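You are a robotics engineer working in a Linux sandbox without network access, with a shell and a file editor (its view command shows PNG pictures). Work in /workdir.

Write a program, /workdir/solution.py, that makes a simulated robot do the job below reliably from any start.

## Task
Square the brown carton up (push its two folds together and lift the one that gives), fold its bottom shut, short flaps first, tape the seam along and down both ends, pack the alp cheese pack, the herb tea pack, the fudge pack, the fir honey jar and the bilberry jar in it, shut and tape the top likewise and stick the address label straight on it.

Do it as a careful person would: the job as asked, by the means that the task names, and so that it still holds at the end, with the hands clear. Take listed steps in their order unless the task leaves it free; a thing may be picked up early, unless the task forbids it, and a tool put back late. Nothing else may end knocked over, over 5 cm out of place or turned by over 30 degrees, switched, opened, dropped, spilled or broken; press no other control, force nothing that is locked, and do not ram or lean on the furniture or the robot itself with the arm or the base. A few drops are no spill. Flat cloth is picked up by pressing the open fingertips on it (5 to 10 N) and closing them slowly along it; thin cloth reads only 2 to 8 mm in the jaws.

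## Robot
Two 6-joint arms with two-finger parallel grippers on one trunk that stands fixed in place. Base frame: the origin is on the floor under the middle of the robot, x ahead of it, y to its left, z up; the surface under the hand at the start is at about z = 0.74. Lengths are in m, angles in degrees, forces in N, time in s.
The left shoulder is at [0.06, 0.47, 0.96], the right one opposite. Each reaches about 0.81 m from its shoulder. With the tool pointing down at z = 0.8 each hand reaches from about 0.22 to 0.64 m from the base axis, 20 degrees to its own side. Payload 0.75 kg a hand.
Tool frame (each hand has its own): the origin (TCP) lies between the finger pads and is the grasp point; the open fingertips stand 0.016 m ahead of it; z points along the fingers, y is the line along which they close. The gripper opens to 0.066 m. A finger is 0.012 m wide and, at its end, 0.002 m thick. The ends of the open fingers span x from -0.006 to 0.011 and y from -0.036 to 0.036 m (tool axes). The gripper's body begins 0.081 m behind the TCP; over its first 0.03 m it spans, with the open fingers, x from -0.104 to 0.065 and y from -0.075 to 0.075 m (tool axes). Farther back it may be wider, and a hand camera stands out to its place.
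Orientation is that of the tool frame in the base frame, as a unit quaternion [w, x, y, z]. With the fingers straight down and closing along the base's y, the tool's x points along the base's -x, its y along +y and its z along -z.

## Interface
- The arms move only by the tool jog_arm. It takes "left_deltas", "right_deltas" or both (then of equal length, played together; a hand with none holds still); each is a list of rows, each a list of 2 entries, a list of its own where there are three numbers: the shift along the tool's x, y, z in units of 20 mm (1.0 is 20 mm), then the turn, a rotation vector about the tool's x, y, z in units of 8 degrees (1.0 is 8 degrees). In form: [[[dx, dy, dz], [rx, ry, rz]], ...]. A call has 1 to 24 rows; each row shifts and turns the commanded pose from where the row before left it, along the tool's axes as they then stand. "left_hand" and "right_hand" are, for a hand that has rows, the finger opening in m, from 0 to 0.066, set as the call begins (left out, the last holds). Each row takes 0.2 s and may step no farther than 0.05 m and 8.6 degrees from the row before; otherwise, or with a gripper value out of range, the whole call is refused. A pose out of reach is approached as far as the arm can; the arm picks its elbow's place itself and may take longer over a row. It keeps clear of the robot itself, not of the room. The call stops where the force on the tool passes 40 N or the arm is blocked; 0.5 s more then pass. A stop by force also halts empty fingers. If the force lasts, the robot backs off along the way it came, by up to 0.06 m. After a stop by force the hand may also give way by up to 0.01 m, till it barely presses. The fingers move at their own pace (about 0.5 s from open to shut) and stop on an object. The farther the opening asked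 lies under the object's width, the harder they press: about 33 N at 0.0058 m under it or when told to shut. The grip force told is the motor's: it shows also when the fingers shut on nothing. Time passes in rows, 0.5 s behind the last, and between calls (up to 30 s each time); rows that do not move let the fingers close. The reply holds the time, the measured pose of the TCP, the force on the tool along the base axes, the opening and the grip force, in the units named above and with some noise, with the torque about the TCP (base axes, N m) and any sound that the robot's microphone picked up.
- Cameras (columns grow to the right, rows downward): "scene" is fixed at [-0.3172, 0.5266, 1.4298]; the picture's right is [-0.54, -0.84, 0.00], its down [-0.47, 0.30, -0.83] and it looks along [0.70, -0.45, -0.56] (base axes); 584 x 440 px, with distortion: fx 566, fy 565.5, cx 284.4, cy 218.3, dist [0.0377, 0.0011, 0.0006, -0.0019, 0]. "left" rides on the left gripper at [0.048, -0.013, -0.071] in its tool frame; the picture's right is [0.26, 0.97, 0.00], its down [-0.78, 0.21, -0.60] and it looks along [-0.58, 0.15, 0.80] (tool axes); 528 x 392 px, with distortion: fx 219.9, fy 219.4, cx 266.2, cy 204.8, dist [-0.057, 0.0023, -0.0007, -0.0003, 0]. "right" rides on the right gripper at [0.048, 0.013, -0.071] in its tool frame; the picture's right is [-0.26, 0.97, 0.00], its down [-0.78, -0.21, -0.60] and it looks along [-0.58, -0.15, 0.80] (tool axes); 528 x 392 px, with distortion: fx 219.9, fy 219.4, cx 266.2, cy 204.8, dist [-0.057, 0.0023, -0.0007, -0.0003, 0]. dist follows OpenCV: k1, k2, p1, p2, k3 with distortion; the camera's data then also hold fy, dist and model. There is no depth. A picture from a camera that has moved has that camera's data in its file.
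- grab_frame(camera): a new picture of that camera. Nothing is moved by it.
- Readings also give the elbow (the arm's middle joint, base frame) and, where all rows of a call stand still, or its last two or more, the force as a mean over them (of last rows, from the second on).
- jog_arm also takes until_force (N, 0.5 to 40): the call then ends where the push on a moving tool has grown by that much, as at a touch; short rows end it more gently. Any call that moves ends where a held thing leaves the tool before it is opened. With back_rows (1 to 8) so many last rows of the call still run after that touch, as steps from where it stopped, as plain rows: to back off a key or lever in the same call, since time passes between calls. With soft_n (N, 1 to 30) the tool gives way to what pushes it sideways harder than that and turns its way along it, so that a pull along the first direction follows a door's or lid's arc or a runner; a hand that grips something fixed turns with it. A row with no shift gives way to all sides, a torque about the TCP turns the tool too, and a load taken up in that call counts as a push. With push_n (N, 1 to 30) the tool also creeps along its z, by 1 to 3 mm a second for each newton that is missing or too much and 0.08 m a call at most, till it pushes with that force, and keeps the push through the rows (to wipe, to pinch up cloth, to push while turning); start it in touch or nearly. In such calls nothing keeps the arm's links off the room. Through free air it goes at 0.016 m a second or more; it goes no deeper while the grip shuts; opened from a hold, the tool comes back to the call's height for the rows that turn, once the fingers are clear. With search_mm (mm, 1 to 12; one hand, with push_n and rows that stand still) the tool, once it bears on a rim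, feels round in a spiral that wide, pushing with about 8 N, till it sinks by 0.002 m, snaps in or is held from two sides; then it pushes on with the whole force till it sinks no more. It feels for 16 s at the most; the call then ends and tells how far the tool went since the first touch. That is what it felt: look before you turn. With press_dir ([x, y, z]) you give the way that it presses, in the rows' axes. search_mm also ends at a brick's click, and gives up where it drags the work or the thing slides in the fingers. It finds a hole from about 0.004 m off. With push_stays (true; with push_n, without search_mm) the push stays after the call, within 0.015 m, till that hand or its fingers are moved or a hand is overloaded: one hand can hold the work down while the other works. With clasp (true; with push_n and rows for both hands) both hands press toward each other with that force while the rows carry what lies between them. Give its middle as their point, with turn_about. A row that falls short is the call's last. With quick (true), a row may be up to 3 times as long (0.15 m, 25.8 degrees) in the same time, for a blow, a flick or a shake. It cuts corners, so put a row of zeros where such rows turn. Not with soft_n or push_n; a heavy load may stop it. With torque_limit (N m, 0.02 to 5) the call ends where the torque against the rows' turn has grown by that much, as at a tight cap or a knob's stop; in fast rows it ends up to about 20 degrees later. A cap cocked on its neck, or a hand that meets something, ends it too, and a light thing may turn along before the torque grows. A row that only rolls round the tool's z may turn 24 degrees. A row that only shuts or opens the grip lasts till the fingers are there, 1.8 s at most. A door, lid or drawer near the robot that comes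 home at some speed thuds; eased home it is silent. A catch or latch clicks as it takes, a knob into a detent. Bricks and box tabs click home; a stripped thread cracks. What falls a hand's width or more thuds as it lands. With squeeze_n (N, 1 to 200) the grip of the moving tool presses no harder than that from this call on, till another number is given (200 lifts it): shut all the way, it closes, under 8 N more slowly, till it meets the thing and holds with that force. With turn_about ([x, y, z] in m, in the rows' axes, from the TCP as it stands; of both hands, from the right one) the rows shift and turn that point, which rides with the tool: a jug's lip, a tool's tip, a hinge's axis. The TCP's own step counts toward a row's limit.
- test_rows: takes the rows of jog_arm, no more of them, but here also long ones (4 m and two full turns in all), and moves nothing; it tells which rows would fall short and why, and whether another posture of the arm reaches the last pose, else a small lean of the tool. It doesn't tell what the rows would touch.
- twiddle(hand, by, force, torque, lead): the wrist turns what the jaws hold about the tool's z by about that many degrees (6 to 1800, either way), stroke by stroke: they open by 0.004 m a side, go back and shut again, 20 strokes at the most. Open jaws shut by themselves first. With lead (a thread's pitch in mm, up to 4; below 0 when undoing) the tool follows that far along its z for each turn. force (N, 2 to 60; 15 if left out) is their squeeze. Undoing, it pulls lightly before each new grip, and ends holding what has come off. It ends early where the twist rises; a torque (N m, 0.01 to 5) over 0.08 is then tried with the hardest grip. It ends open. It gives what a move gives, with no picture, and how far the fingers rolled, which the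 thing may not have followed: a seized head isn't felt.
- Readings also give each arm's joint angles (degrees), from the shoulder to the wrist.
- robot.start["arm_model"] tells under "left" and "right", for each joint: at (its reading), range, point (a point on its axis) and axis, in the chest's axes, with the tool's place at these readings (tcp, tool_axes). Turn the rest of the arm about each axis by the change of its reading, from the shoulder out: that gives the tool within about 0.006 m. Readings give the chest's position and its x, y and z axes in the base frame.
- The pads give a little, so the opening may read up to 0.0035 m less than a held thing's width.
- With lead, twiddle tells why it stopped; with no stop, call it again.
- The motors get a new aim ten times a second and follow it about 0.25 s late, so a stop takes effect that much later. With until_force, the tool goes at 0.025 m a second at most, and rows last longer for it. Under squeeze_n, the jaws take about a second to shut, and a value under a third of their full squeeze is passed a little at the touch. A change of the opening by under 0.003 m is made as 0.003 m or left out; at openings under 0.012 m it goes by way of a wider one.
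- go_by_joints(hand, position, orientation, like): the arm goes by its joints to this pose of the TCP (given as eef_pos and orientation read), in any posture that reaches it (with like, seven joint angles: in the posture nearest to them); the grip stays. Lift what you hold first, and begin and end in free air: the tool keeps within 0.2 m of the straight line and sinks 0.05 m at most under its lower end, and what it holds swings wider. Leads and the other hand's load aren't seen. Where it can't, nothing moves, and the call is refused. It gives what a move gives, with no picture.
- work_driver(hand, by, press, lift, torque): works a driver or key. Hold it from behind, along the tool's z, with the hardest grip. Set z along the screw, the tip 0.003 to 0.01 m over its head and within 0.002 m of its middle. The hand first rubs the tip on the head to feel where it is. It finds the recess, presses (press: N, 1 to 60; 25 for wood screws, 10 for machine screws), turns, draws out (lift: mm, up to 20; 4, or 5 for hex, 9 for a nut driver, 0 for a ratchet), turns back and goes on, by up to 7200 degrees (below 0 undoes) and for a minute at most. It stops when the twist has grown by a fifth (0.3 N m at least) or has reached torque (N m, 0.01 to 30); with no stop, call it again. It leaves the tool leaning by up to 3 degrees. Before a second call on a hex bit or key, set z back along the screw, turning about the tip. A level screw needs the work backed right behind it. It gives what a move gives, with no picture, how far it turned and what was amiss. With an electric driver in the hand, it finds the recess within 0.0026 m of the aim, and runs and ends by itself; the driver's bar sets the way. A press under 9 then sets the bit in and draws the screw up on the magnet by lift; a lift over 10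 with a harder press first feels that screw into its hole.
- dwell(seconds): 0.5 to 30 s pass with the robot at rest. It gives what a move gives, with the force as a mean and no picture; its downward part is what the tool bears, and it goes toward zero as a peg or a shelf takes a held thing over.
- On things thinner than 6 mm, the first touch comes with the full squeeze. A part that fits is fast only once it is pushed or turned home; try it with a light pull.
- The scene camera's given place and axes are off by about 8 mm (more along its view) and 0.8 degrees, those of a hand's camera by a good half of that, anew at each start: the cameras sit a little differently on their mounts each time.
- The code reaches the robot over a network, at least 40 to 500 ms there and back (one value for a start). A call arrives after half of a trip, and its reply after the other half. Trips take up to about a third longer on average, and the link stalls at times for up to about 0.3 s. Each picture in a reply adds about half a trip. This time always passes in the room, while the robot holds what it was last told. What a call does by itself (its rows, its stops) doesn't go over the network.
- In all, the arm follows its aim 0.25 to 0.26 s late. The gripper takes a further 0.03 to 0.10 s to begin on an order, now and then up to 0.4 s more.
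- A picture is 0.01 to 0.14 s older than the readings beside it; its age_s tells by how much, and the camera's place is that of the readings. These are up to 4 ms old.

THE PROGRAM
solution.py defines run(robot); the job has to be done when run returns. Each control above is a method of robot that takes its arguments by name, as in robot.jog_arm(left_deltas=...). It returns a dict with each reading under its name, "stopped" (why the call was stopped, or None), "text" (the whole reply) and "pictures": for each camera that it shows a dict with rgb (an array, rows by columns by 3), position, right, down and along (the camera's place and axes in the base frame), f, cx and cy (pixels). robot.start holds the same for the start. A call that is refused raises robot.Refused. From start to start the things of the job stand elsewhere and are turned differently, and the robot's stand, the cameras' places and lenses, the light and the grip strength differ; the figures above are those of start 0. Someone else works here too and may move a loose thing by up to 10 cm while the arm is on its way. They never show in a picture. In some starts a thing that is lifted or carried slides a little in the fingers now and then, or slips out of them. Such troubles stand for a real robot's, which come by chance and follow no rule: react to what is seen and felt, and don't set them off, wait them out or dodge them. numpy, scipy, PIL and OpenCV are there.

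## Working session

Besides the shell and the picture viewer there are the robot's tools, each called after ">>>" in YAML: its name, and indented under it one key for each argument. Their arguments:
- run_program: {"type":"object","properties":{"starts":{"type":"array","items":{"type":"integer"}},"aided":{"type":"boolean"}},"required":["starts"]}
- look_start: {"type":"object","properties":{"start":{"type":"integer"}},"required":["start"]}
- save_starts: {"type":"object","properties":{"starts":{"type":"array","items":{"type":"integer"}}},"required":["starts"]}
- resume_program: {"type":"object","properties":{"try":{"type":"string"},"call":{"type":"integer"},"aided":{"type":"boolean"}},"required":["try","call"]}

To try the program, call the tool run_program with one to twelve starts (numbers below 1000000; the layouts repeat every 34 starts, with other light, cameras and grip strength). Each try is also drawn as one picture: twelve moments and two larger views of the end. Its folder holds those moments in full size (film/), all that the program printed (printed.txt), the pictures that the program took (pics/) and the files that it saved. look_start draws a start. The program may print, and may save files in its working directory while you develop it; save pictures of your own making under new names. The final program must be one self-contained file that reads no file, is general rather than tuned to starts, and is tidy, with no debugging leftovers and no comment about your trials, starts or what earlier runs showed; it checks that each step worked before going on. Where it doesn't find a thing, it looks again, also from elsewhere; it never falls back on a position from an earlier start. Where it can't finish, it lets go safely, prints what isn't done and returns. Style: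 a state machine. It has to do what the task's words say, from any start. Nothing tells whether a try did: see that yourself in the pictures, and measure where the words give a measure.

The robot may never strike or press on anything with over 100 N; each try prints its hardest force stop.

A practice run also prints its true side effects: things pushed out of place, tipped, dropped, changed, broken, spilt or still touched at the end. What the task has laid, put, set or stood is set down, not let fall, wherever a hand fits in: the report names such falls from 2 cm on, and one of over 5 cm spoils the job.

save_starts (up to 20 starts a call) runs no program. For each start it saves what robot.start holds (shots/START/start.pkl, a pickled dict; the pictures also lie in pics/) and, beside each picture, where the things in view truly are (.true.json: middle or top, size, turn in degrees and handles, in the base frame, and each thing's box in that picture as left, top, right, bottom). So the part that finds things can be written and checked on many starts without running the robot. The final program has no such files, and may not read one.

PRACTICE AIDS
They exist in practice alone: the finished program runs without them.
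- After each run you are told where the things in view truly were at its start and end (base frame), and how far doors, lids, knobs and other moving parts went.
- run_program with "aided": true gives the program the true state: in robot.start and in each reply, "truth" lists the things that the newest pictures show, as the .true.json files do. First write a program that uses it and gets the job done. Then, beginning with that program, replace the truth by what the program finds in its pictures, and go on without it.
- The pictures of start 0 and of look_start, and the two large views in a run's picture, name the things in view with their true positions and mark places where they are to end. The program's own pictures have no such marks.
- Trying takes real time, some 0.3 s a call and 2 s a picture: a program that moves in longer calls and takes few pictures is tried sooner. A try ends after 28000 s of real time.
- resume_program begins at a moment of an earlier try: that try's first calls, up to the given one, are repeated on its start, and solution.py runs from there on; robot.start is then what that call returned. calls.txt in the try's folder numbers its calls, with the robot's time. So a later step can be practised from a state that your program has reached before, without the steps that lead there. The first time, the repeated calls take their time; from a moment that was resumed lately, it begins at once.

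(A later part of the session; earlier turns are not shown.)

View /workdir/tmp/m.png

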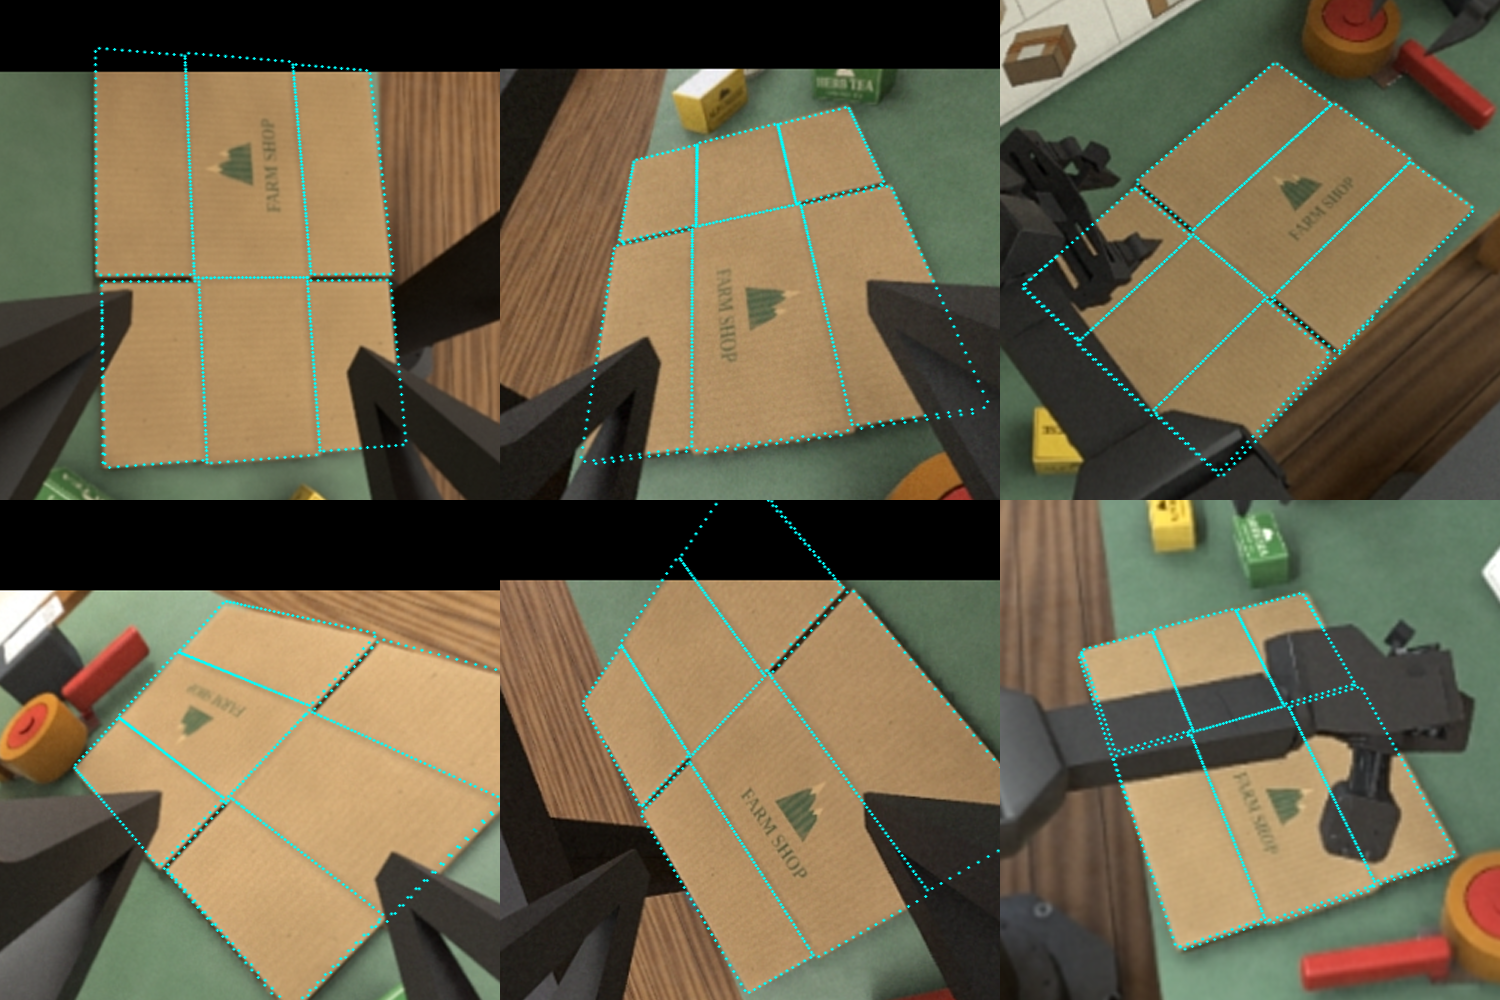

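```bash
cd /workdir; wc src/*.py; cat src/p0_base.py src/p1_arm.py
```

```text
   108    684   8048 src/dev.py
   123    438   3430 src/p0_base.py
   375   2362  19364 src/p1_arm.py
   328   2154  16968 src/p2_eye.py
   248   1559  12174 src/p3_things.py
   251   1715  14427 src/p4_cell.py
   420   2757  23353 src/p5_setup.py
   334   2247  19062 src/p6_shut.py
   299   1955  16275 src/p7_pack.py
   144    817   7194 src/p8_label.py
    88    464   4111 src/p9_job.py
   241    993  14494 src/xlib.py
  2959  18145 158900 total
"""Sets up a carton, packs it, tapes it shut and labels it, with two arms and their cameras.

Lengths are in m, angles in degrees, forces in N. Poses are 4 x 4 matrices in the base frame.
"""
import itertools
from collections import Counter
from contextlib import suppress
from dataclasses import dataclass, field, replace

import cv2
import numpy as np
from scipy.ndimage import map_coordinates
from scipy.spatial.transform import Rotation

X, Y, Z = np.eye(3)
TABLE = 0.74


class Trouble(Exception):
    """A step did not go as it should. then names the state to go back to, unless that is the same one."""

    def __init__(self, message, then=None):
        super().__init__(message)
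        self.then = then


class NoWay(Trouble):
    """None of the ways that were thought of is within reach and clear."""


# ---------------------------------------------------------------- geometry

def vec(*values):
    return np.array(values, float)


def unit(v):
    return v / np.linalg.norm(v, axis=-1, keepdims=True)


def sin(degrees):
    return np.sin(np.radians(degrees))


def cos(degrees):
    return np.cos(np.radians(degrees))


def wrap(degrees, period=360):
    return (degrees + period / 2) % period - period / 2


def azimuth(v):
    return np.degrees(np.arctan2(v[..., 1], v[..., 0]))


def heading(degrees):
    return vec(cos(degrees), sin(degrees), 0)


def spin(axis, degrees):
    """The rotation about an axis, or one for each of several angles."""
    return Rotation.from_rotvec(np.multiply.outer(np.radians(degrees), unit(axis))).as_matrix()


def rotation(rotation_vector):
    return Rotation.from_rotvec(rotation_vector, degrees=True).as_matrix()


def turn_between(a, b):
    """The rotation vector from pose a to pose b, in the axes of a."""
    relative = np.swapaxes(a[..., :3, :3], -1, -2) @ b[..., :3, :3]
    return Rotation.from_matrix(relative).as_rotvec(degrees=True)


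def axes_from(z, y):
    """Axes with the given z, and y as near to the given one as it can be."""
    z = unit(z)
    y = unit(y - z * (y @ z))
    return np.column_stack([np.cross(y, z), y, z])


def pose(position=(0, 0, 0), axes=np.eye(3)):
    matrix = np.zeros(np.shape(axes)[:-2] + (4, 4))
    matrix[..., :3, :3], matrix[..., :3, 3], matrix[..., 3, 3] = axes, position, 1
    return matrix


def shifted(frame, shift):
    return pose(shift) @ frame


def carry(frame, points):
    """Points given in a frame, in that frame's parent."""
    return np.asarray(points, float) @ frame[:3, :3].T + frame[:3, 3]


def within(frame, points):
    """Points given in a frame's parent, in that frame."""
    return (np.asarray(points, float) - frame[:3, 3]) @ frame[:3, :3]


def between(a, b, shares):
    """The poses at these shares of the straight way from a to b."""
    shares = np.asarray(shares, float)[:, None]
    return pose(a[:3, 3] + shares * (b[:3, 3] - a[:3, 3]), a[:3, :3] @ rotation(shares * turn_between(a, b)))


@dataclass
class Block:
    """A cuboid that the arms have to keep clear of."""
    frame: np.ndarray
    half: np.ndarray

    @classmethod
    def spanning(cls, low, high, frame=np.eye(4)):
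        low, high = vec(*low), vec(*high)
        return cls(frame @ pose((low + high) / 2), (high - low) / 2)

    def distance(self, points):
        beyond = np.abs(within(self.frame, points)) - self.half
        return np.linalg.norm(np.maximum(beyond, 0), axis=-1) + np.minimum(beyond.max(-1), 0)


# ---------------------------------------------------------------- the arms

UPPER_ARM, FOREARM, HAND, ELBOW_BEND = 0.30594, 0.3, 0.2, 11.31
WRIST_REACH = 0.601
# The wrist stays bent to one side, because rows can't pass through its straight position.
JOINT_LOW = vec(-168, -98, 8, -168, 10, -168)
JOINT_HIGH = vec(168, 66, 172, 168, 121, 168)
JOINT_LEVER = np.radians(vec(0.5, 0.5, 0.4, 0.2, 0.2, 0.12))
JOINT_FRICTION = vec(0.1, 0.95, 0.48, 0.15, 0.15, 0.1)
JOINT_STIFFNESS = vec(160, 170, 150, 70, 45, 6)
FINGERTIP = 0.016
OPEN = 0.066
DOWN = axes_from(-Z, Y)
FINGER_RINGS = vec(0.001, 0.011, 0.023, 0.038, 0.055, 0.075)
TIP_BALLS = 12
HAND_BALLS = np.array([(0, y, -0.092, 0.02) for y in (-0.058, -0.03, 0, 0.03, 0.058)]
                      + [(0.05, y, -0.086, 0.017) for y in (-0.012, 0.012)]
                      + [(-0.082, 0, -0.12, 0.03), (-0.04, 0, -0.125, 0.026)]
                      + [(0, 0, z, 0.036) for z in (-0.128, -0.165, -0.2)])
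NO_LOAD = np.zeros((0, 4))
ROBOT_BLOCKS = [Block.spanning((-0.3, -0.64, 0.6), (0.18, 0.64, 0.83)),
                Block.spanning((-0.26, -0.06, 0.8), (-0.14, 0.06, 1.8))]


def at_tip(point, axes):
    """The tool pose with the fingertips at a point."""
    return pose(point - FINGERTIP * axes[:, 2], axes)


def leaning(degrees, toward):
    """Tool axes, pointing down but for a lean toward an azimuth, the jaws closing in the plane of the lean."""
    return spin(Z, toward + 90) @ spin(X, degrees) @ DOWN


def rolled(frame):
    """The same grip with the two fingers swapped."""
    return frame @ pose(axes=spin(Z, 180))


class Arm:
    """One arm: its kinematics, its shape and what it was last told."""

    def __init__(self, name):
        self.name = name
        self.mirror = -1 if name == "left" else 1
        self.shoulder = vec(0.06, -0.47 * self.mirror, 0.96)
        self.offsets = np.zeros(6)      # true joint angles less their readings
        self.read = np.zeros(6)         # the joint angles that the motors report
        self.aim = np.zeros(6)          # the true joint angles wanted
        self.sent = np.zeros(6)         # the command that is to bring them about
        self.drift = np.zeros(6)        # the way that each joint last moved
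        self.push = np.zeros(3)         # the force that the hand is to exert
        self.push_point = FINGERTIP * Z
        self.gap = OPEN
        self.hold()

    def hold(self, frame=pose(axes=DOWN), balls=NO_LOAD, weight=0.0, max_tilt=120):
        """Notes what the hand holds: its frame in the tool's, balls round it, its weight and how far its z may tip."""
        self.load = np.c_[carry(frame, balls[:, :3]), balls[:, 3]]
        self.weight, self.upward, self.max_tilt = weight, frame[:3, 2], max_tilt

    def chain(self, q):
        """The elbow, the wrist, and the axes of the base, the forearm and the tool."""
        base = spin(Z, self.mirror * q[..., 0])
        elbow = self.shoulder + UPPER_ARM * (base @ spin(Y, q[..., 1] + ELBOW_BEND))[..., 2]
        fore = base @ spin(Y, q[..., 1] + q[..., 2])
        tool = fore @ spin(Z, self.mirror * q[..., 3]) @ spin(Y, q[..., 4]) @ spin(Z, self.mirror * q[..., 5])
        return elbow, elbow + FOREARM * fore[..., 2], base, fore, tool

    def tool(self, q):
        _, wrist, _, _, axes = self.chain(q)
        return pose(wrist + HAND * axes[..., 2], axes)

    def joints(self, frames):
        """Joint angles for tool poses, and how far inside its range the arm stays (degrees or mm)."""
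        frames = np.asarray(frames)
        span = frames[..., :3, 3] - HAND * frames[..., :3, 2] - self.shoulder
        reach = np.linalg.norm(span, axis=-1)
        fold = np.degrees(np.arccos(np.clip(
            (reach ** 2 - UPPER_ARM ** 2 - FOREARM ** 2) / (2 * UPPER_ARM * FOREARM), -1, 1)))
        upper = np.degrees(np.arccos(span[..., 2] / reach)
                           - np.arctan2(FOREARM * sin(fold), UPPER_ARM + FOREARM * cos(fold)))
        m = np.swapaxes(spin(Z, azimuth(span)) @ spin(Y, upper + fold), -1, -2) @ frames[..., :3, :3]
        q = np.stack([self.mirror * azimuth(span), upper - ELBOW_BEND, fold + ELBOW_BEND,
                      self.mirror * azimuth(m[..., :, 2]), np.degrees(np.arccos(np.clip(m[..., 2, 2], -1, 1))),
                      self.mirror * np.degrees(np.arctan2(m[..., 2, 1], -m[..., 2, 0]))], -1)
        return q, np.minimum(np.minimum(q - JOINT_LOW, JOINT_HIGH - q).min(-1), 1000 * (WRIST_REACH - reach))

    def drawn_in(self, frame):
        """A tool pose, shifted toward the shoulder as far as is needed to bring it well within reach."""
        span = frame[:3, 3] - HAND * frame[:3, 2] - self.shoulder
        return shifted(frame, -unit(span) * max(np.linalg.norm(span) + 0.012 - WRIST_REACH, 0))

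    def give(self, q, force):
        """How far the joints yield when the hand exerts a force."""
        elbow, wrist, base, fore, tool = self.chain(q)
        point = wrist + tool @ (HAND * Z + self.push_point)
        axes = [self.mirror * Z, base[:, 1], base[:, 1], self.mirror * fore[:, 2],
                (fore @ spin(Z, self.mirror * q[3]))[:, 1], self.mirror * tool[:, 2]]
        pivots = np.array([self.shoulder, self.shoulder, elbow, wrist, wrist, wrist])
        return np.degrees(np.cross(axes, point - pivots) @ force / JOINT_STIFFNESS)

    def hand_balls(self, gap, load):
        """Balls (x, y, z, radius) that fill the hand and its load, in the tool frame, fingertips first."""
        radius = np.minimum(0.001 + 0.195 * FINGER_RINGS, 0.012)
        width = np.minimum(0.006 + 0.39 * FINGER_RINGS, 0.03) - radius
        fingers = [(a * w, b * (gap / 2 + r), FINGERTIP - d, r)
                   for d, r, w in zip(FINGER_RINGS, radius, width) for a in (-1, 1) for b in (-1, 1)]
        return np.vstack([fingers, HAND_BALLS, load])

    def balls(self, q, gap=None, load=None):
        """Centres and radii of balls that fill the arm, for each row of joint angles. The upper arm's come last."""
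        hand = self.hand_balls(self.gap if gap is None else gap, self.load if load is None else load)
        elbow, wrist, _, _, tool = self.chain(np.atleast_2d(q))
        centres = [wrist[:, None] + (hand[:, :3] + HAND * Z) @ np.swapaxes(tool, 1, 2),
                   wrist[:, None] + vec(0.15, 0.3, 0.45, 0.6, 0.8)[:, None] * (elbow - wrist)[:, None],
                   elbow[:, None] + vec(0, 0.25, 0.5, 0.75, 1)[:, None] * (self.shoulder - elbow)[:, None],
                   np.broadcast_to(self.shoulder - 0.08 * Z, (len(tool), 1, 3))]
        return np.concatenate(centres, 1), np.r_[hand[:, 3], [0.038] * 5, 0.055, 0.045, 0.045, 0.045, 0.07, 0.09]

    def apart(self, q, other, gap=None):
        """The room left to the balls of the other arm, for each row of joint angles."""
        centres, radii = self.balls(q, gap)
        distances = np.linalg.norm(centres[:, :, None] - other[0][:, None], axis=-1)
        return (distances - radii[:, None] - other[1]).min((1, 2)) - 0.008

    def clearance(self, q, blocks, other=None, gap=None, touching=False):
        """The least room round the arm for each row of joint angles.

        other holds the balls of the other arm. With touching, the fingertips and the load don't count.
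        """
        centres, radii = self.balls(q, gap)
        moving = np.arange(len(radii) - 6)
        if touching:
            moving = np.r_[TIP_BALLS:len(moving) - 5 - len(self.load), moving[-5:]]
        points, sizes = centres[:, moving], radii[moving]
        room = [(block.distance(points) - sizes).min(1) for block in blocks + ROBOT_BLOCKS]
        room.append((points[..., 2] - TABLE - sizes).min(1))
        own = np.linalg.norm(points[:, :-5, None] - centres[:, None, -5:], axis=-1)
        room.append((own - sizes[:-5, None] - radii[-5:]).min((1, 2)))
        if other is not None:
            room.append(self.apart(q, other, gap))
        return np.min(room, 0)

    @property
    def where(self):
        """The tool's pose as measured."""
        return self.tool(self.read + self.offsets)

    @property
    def target(self):
        return self.tool(self.aim)

    @property
    def tip(self):
        return carry(self.where, FINGERTIP * Z)


def joint_line(points, spacing):
    """Evenly spaced joint angles along a chain of joint angles, both ends included."""
    points = np.array(points)
    along = np.r_[0, np.cumsum(np.linalg.norm(np.diff(points, axis=0) * JOINT_LEVER, axis=1) + 1e-9)]
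    marks = np.linspace(0, along[-1], int(along[-1] / spacing) + 2)
    return np.column_stack([np.interp(marks, along, joint) for joint in points.T])


def find_route(arm, goal, blocks, other, gap):
    """A chain of joint angles from the arm's aim to a goal that keeps clear of everything, or None."""
    ends = np.array([arm.aim, goal])
    end_room = arm.clearance(ends, blocks, other, gap) - 0.003
    rng = np.random.default_rng(0)

    def clear(a, b):
        line = joint_line([a, b], 0.015)
        from_ends = np.linalg.norm((line[:, None] - ends) * JOINT_LEVER, axis=-1)
        wanted = np.minimum((end_room + 0.12 * from_ends).min(1), 0.022)
        return (np.all(arm.tool(line)[:, 2, :3] @ arm.upward > cos(arm.max_tilt))
                and np.all(arm.clearance(line, blocks, other, gap) > wanted))

    def length(chain):
        return np.linalg.norm(np.diff(chain, axis=0) * JOINT_LEVER, axis=1).sum()

    def shortened(chain):
        for _ in range(60):
            marks = joint_line(chain, 0.03)
            i, j = np.sort(rng.choice(len(marks), 2, replace=False))
            along = np.array([length(chain[:k + 1]) for k in range(len(chain))]) / length(chain) * (len(marks) - 1)
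            shorter = np.vstack([chain[along < i], marks[[i, j]], chain[along > j + 1e-6]])
            if length(shorter) < length(chain) - 0.01 and clear(marks[i], marks[j]):
                chain = shorter
        return chain

    if clear(*ends):
        return ends
    trees = [[ends[:1]], [ends[1:]]]
    for k in range(1200):
        grown, opposite = trees[k % 2], trees[1 - k % 2]
        if k < 12:
            sample = arm.joints(shifted(arm.tool(ends[k % 2]), 0.04 * (1 + k // 2) * Z))[0]
        else:
            sample = ends[0] + rng.uniform(-0.2, 1.2, 6) * (ends[1] - ends[0]) + rng.normal(0, 30, 6)
        sample = np.clip(sample, JOINT_LOW + 3, JOINT_HIGH - 3)
        branch = min(grown, key=lambda chain: length([chain[-1], sample]))
        node = branch[-1] + (sample - branch[-1]) * min(1, rng.uniform(0.04, 0.3) / length([branch[-1], sample]))
        if not clear(branch[-1], node):
            continue
        grown.append(np.vstack([branch, node]))
        for meeting in sorted(opposite, key=lambda chain: length([chain[-1], node]))[:2]:
            if clear(node, meeting[-1]):
                chain = np.vstack([grown[-1], meeting[::-1]])
                return shortened(chain[::-1] if k % 2 else chain)
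    return None


class Body:
    """Moves the two arms and keeps their readings."""

    def __init__(self, robot):
        self.robot = robot
        self.left, self.right = self.arms = Arm("left"), Arm("right")
        self.sounds = []
        self.note(robot.start)
        for arm in self.arms:
            self.adopt(arm)

    def other(self, arm):
        return self.right if arm is self.left else self.left

    def note(self, reply):
        self.reply = reply
        if reply.get("heard"):
            self.sounds.append(str(reply["heard"]))
        for arm in self.arms:
            w, x, y, z = reply[arm.name + "_orientation"]
            frame = pose(reply[arm.name + "_eef_pos"], Rotation.from_quat([x, y, z, w]).as_matrix())
            arm.read = arm.joints(frame)[0]

    @staticmethod
    def adopt(arm):
        """Takes the measured pose as the commanded one, as the robot does after a stop."""
        arm.sent, arm.aim = arm.read.copy(), arm.read + arm.offsets
        arm.drift, arm.push = np.zeros(6), np.zeros(3)

    def opening(self, arm):
        return self.reply[arm.name + "_finger_gap"]

    def force(self, arm):
        return vec(*self.reply[arm.name + "_contact_force"])

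    def play(self, tracks, rest=1, push=None, gaps=None, **options):
        """Follows rows of joint angles, leading the soft joints by their friction and by the push wanted."""
        count = len(next(iter(tracks.values())))
        states = {}
        for arm, track in tracks.items():
            force = vec(*(push or {}).get(arm, arm.push))
            aim, drift, rows = arm.aim, arm.drift, [np.r_[arm.sent, arm.aim, arm.drift, arm.push]]
            for k, q in enumerate(track, 1):
                now = arm.push + (force - arm.push) * k / count
                drift, aim = np.clip(drift + (q - aim) / 0.15, -1, 1), q
                rows.append(np.r_[q - arm.offsets + JOINT_FRICTION * drift + arm.give(q, now + arm.weight * Z), q, drift, now])
            states[arm] = np.array(rows)
        parts = np.ones(count)
        for arm, rows in states.items():
            frames = arm.tool(rows[:, :6])
            parts = np.maximum.reduce([parts, np.linalg.norm(np.diff(frames[:, :3, 3], axis=0), axis=1) / 0.042,
                                       np.linalg.norm(turn_between(frames[:-1], frames[1:]), axis=1) / 7.8])
        marks = np.r_[0, np.concatenate([k + np.arange(1, n + 1) / n for k, n in enumerate(np.ceil(parts))]),
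                      [count] * rest]
        for arm, rows in states.items():
            states[arm] = np.column_stack([np.interp(marks, np.arange(count + 1), column) for column in rows.T])
        for arm, gap in (gaps or {}).items():
            options[arm.name + "_hand"] = arm.gap = float(gap)
        for first in range(0, len(marks) - 1, 24):
            self.send({arm: rows[first:first + 25] for arm, rows in states.items()}, options)

    def send(self, states, options):
        deltas = {}
        for arm, rows in states.items():
            frames = arm.tool(rows[:, :6])
            shifts = np.einsum("nij,ni->nj", frames[:-1, :3, :3], np.diff(frames[:, :3, 3], axis=0))
            turns = turn_between(frames[:-1], frames[1:])
            deltas[arm.name + "_deltas"] = np.stack([shifts / 0.02, turns / 8], 1).tolist()
            arm.sent, arm.aim, arm.drift, arm.push = np.split(rows[-1], [6, 12, 18])
        self.note(self.robot.jog_arm(**deltas, **options))
        short = any("out of reach" in key for key in self.reply)
        if short or self.reply["stopped"]:
            for arm in states:
                self.adopt(arm)
            raise Trouble("a pose was out of reach" if short else f"the arm stopped: {self.reply['stopped']}")

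    def move(self, ways, step=0.025, turn=6.0, rows=1, **options):
        """Goes in straight lines through one or more tool poses for each arm, the arms in step."""
        ways = {arm: np.concatenate([[arm.target], np.reshape(way, (-1, 4, 4))]) for arm, way in ways.items()}
        counts = rows
        for way in ways.values():
            counts = np.maximum(counts, np.maximum(np.linalg.norm(np.diff(way[:, :3, 3], axis=0), axis=1) / step,
                                                   np.linalg.norm(turn_between(way[:-1], way[1:]), axis=1) / turn))
        counts = np.ceil(counts - 1e-6)
        tracks = {}
        for arm, way in ways.items():
            frames = np.concatenate([between(a, b, np.arange(1, n + 1) / n) for a, b, n in zip(way, way[1:], counts)])
            tracks[arm], margins = arm.joints(frames)
            jumps = np.abs(np.diff(np.vstack([arm.aim, tracks[arm]]), axis=0))
            if margins.min() < min(-3, arm.joints(way[0])[1] - 1) or jumps.max() > 60:
                raise Trouble(f"the {arm.name} arm can't follow its way")
        self.play(tracks, **options)

    def stay(self, *arms, **options):
        self.move({arm: arm.target for arm in arms}, **options)

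    def grip(self, arm, gap, **options):
        self.stay(arm, gaps={arm: gap}, rest=4, **options)

    def feel(self, directions, limit, stride=0.004):
        """Moves hands on till each meets something, and leaves them just touching. Tells how far each went."""
        def resistance(arm):
            return (1500 * (arm.target - arm.where)[:3, 3] - self.force(arm)) @ directions[arm]

        starts = {arm: arm.target for arm in directions}
        idle = {arm: np.clip(resistance(arm), 0, 7) for arm in directions}
        for _ in range(int(limit / stride) + 3):
            free = [arm for arm in directions if resistance(arm) < idle[arm] + 12]
            if not free:
                break
            self.move({arm: shifted(arm.target, stride * directions[arm]) for arm in free})
        else:
            raise Trouble("a hand did not meet what it felt for")
        gone = {arm: ((arm.where - starts[arm])[:3, 3] @ way) * way for arm, way in directions.items()}
        self.move({arm: shifted(starts[arm], gone[arm]) for arm in directions}, rest=0)
        return gone

    def settle(self, *arms):
        """In free air, learns how far each arm sags under its command, to make up for it from now on."""
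        for arm in arms:
            arm.sent = arm.sent + 0.7 * np.clip(arm.read + arm.offsets - arm.aim, -3, 3)

    def trim(self, *arms, tolerance=0.0015):
        """In free air, moves the hands on till they are measured where they were told to go."""
        for _ in range(2):
            goals = {arm: arm.target for arm in arms if np.linalg.norm(
                carry(arm.where, arm.push_point) - carry(arm.target, arm.push_point)) > tolerance}
            for arm in goals:
                error = np.clip(arm.read + arm.offsets - arm.aim, -4, 4)
                arm.aim, arm.sent = arm.aim + error, arm.sent + error
            if goals:
                self.move(goals, rest=1)

    def travel(self, goals, blocks, gaps=None):
        """Takes the arms to tool poses (or joint angles) by routes that keep clear of the blocks and each other."""
        goals = {arm: goal if goal.ndim == 1 else arm.joints(goal)[0] for arm, goal in goals.items()}
        gaps = gaps or {}
        if any(arm.joints(arm.tool(q))[1] < -3 or q[2] < 16 for arm, q in goals.items()):
            raise Trouble("a goal is out of reach")
        for order in itertools.permutations(goals):
            routes, standing = {}, {arm: arm.aim for arm in self.arms}
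            for arm in order:
                other = self.other(arm)
                route = find_route(arm, goals[arm], blocks, other.balls(standing[other]), gaps.get(arm))
                if route is None:
                    break
                routes[arm], standing[arm] = route, goals[arm]
            else:
                break
        else:
            raise Trouble("no clear route")
        lines = {arm: joint_line(route, 0.035) for arm, route in routes.items()}
        count = max(map(len, lines.values()))
        even = {arm: line[np.minimum(np.arange(count), len(line) - 1)] for arm, line in lines.items()}
        together = len(even) == 1 or self.left.apart(even[self.left], self.right.balls(even[self.right])).min() > 0.025
        for batch in [even] if together else [{arm: line} for arm, line in lines.items()]:
            self.play({arm: line[1:] for arm, line in batch.items()}, rest=2,
                      push={arm: np.zeros(3) for arm in batch}, gaps={arm: gaps[arm] for arm in batch if arm in gaps})
            self.settle(*batch)
```

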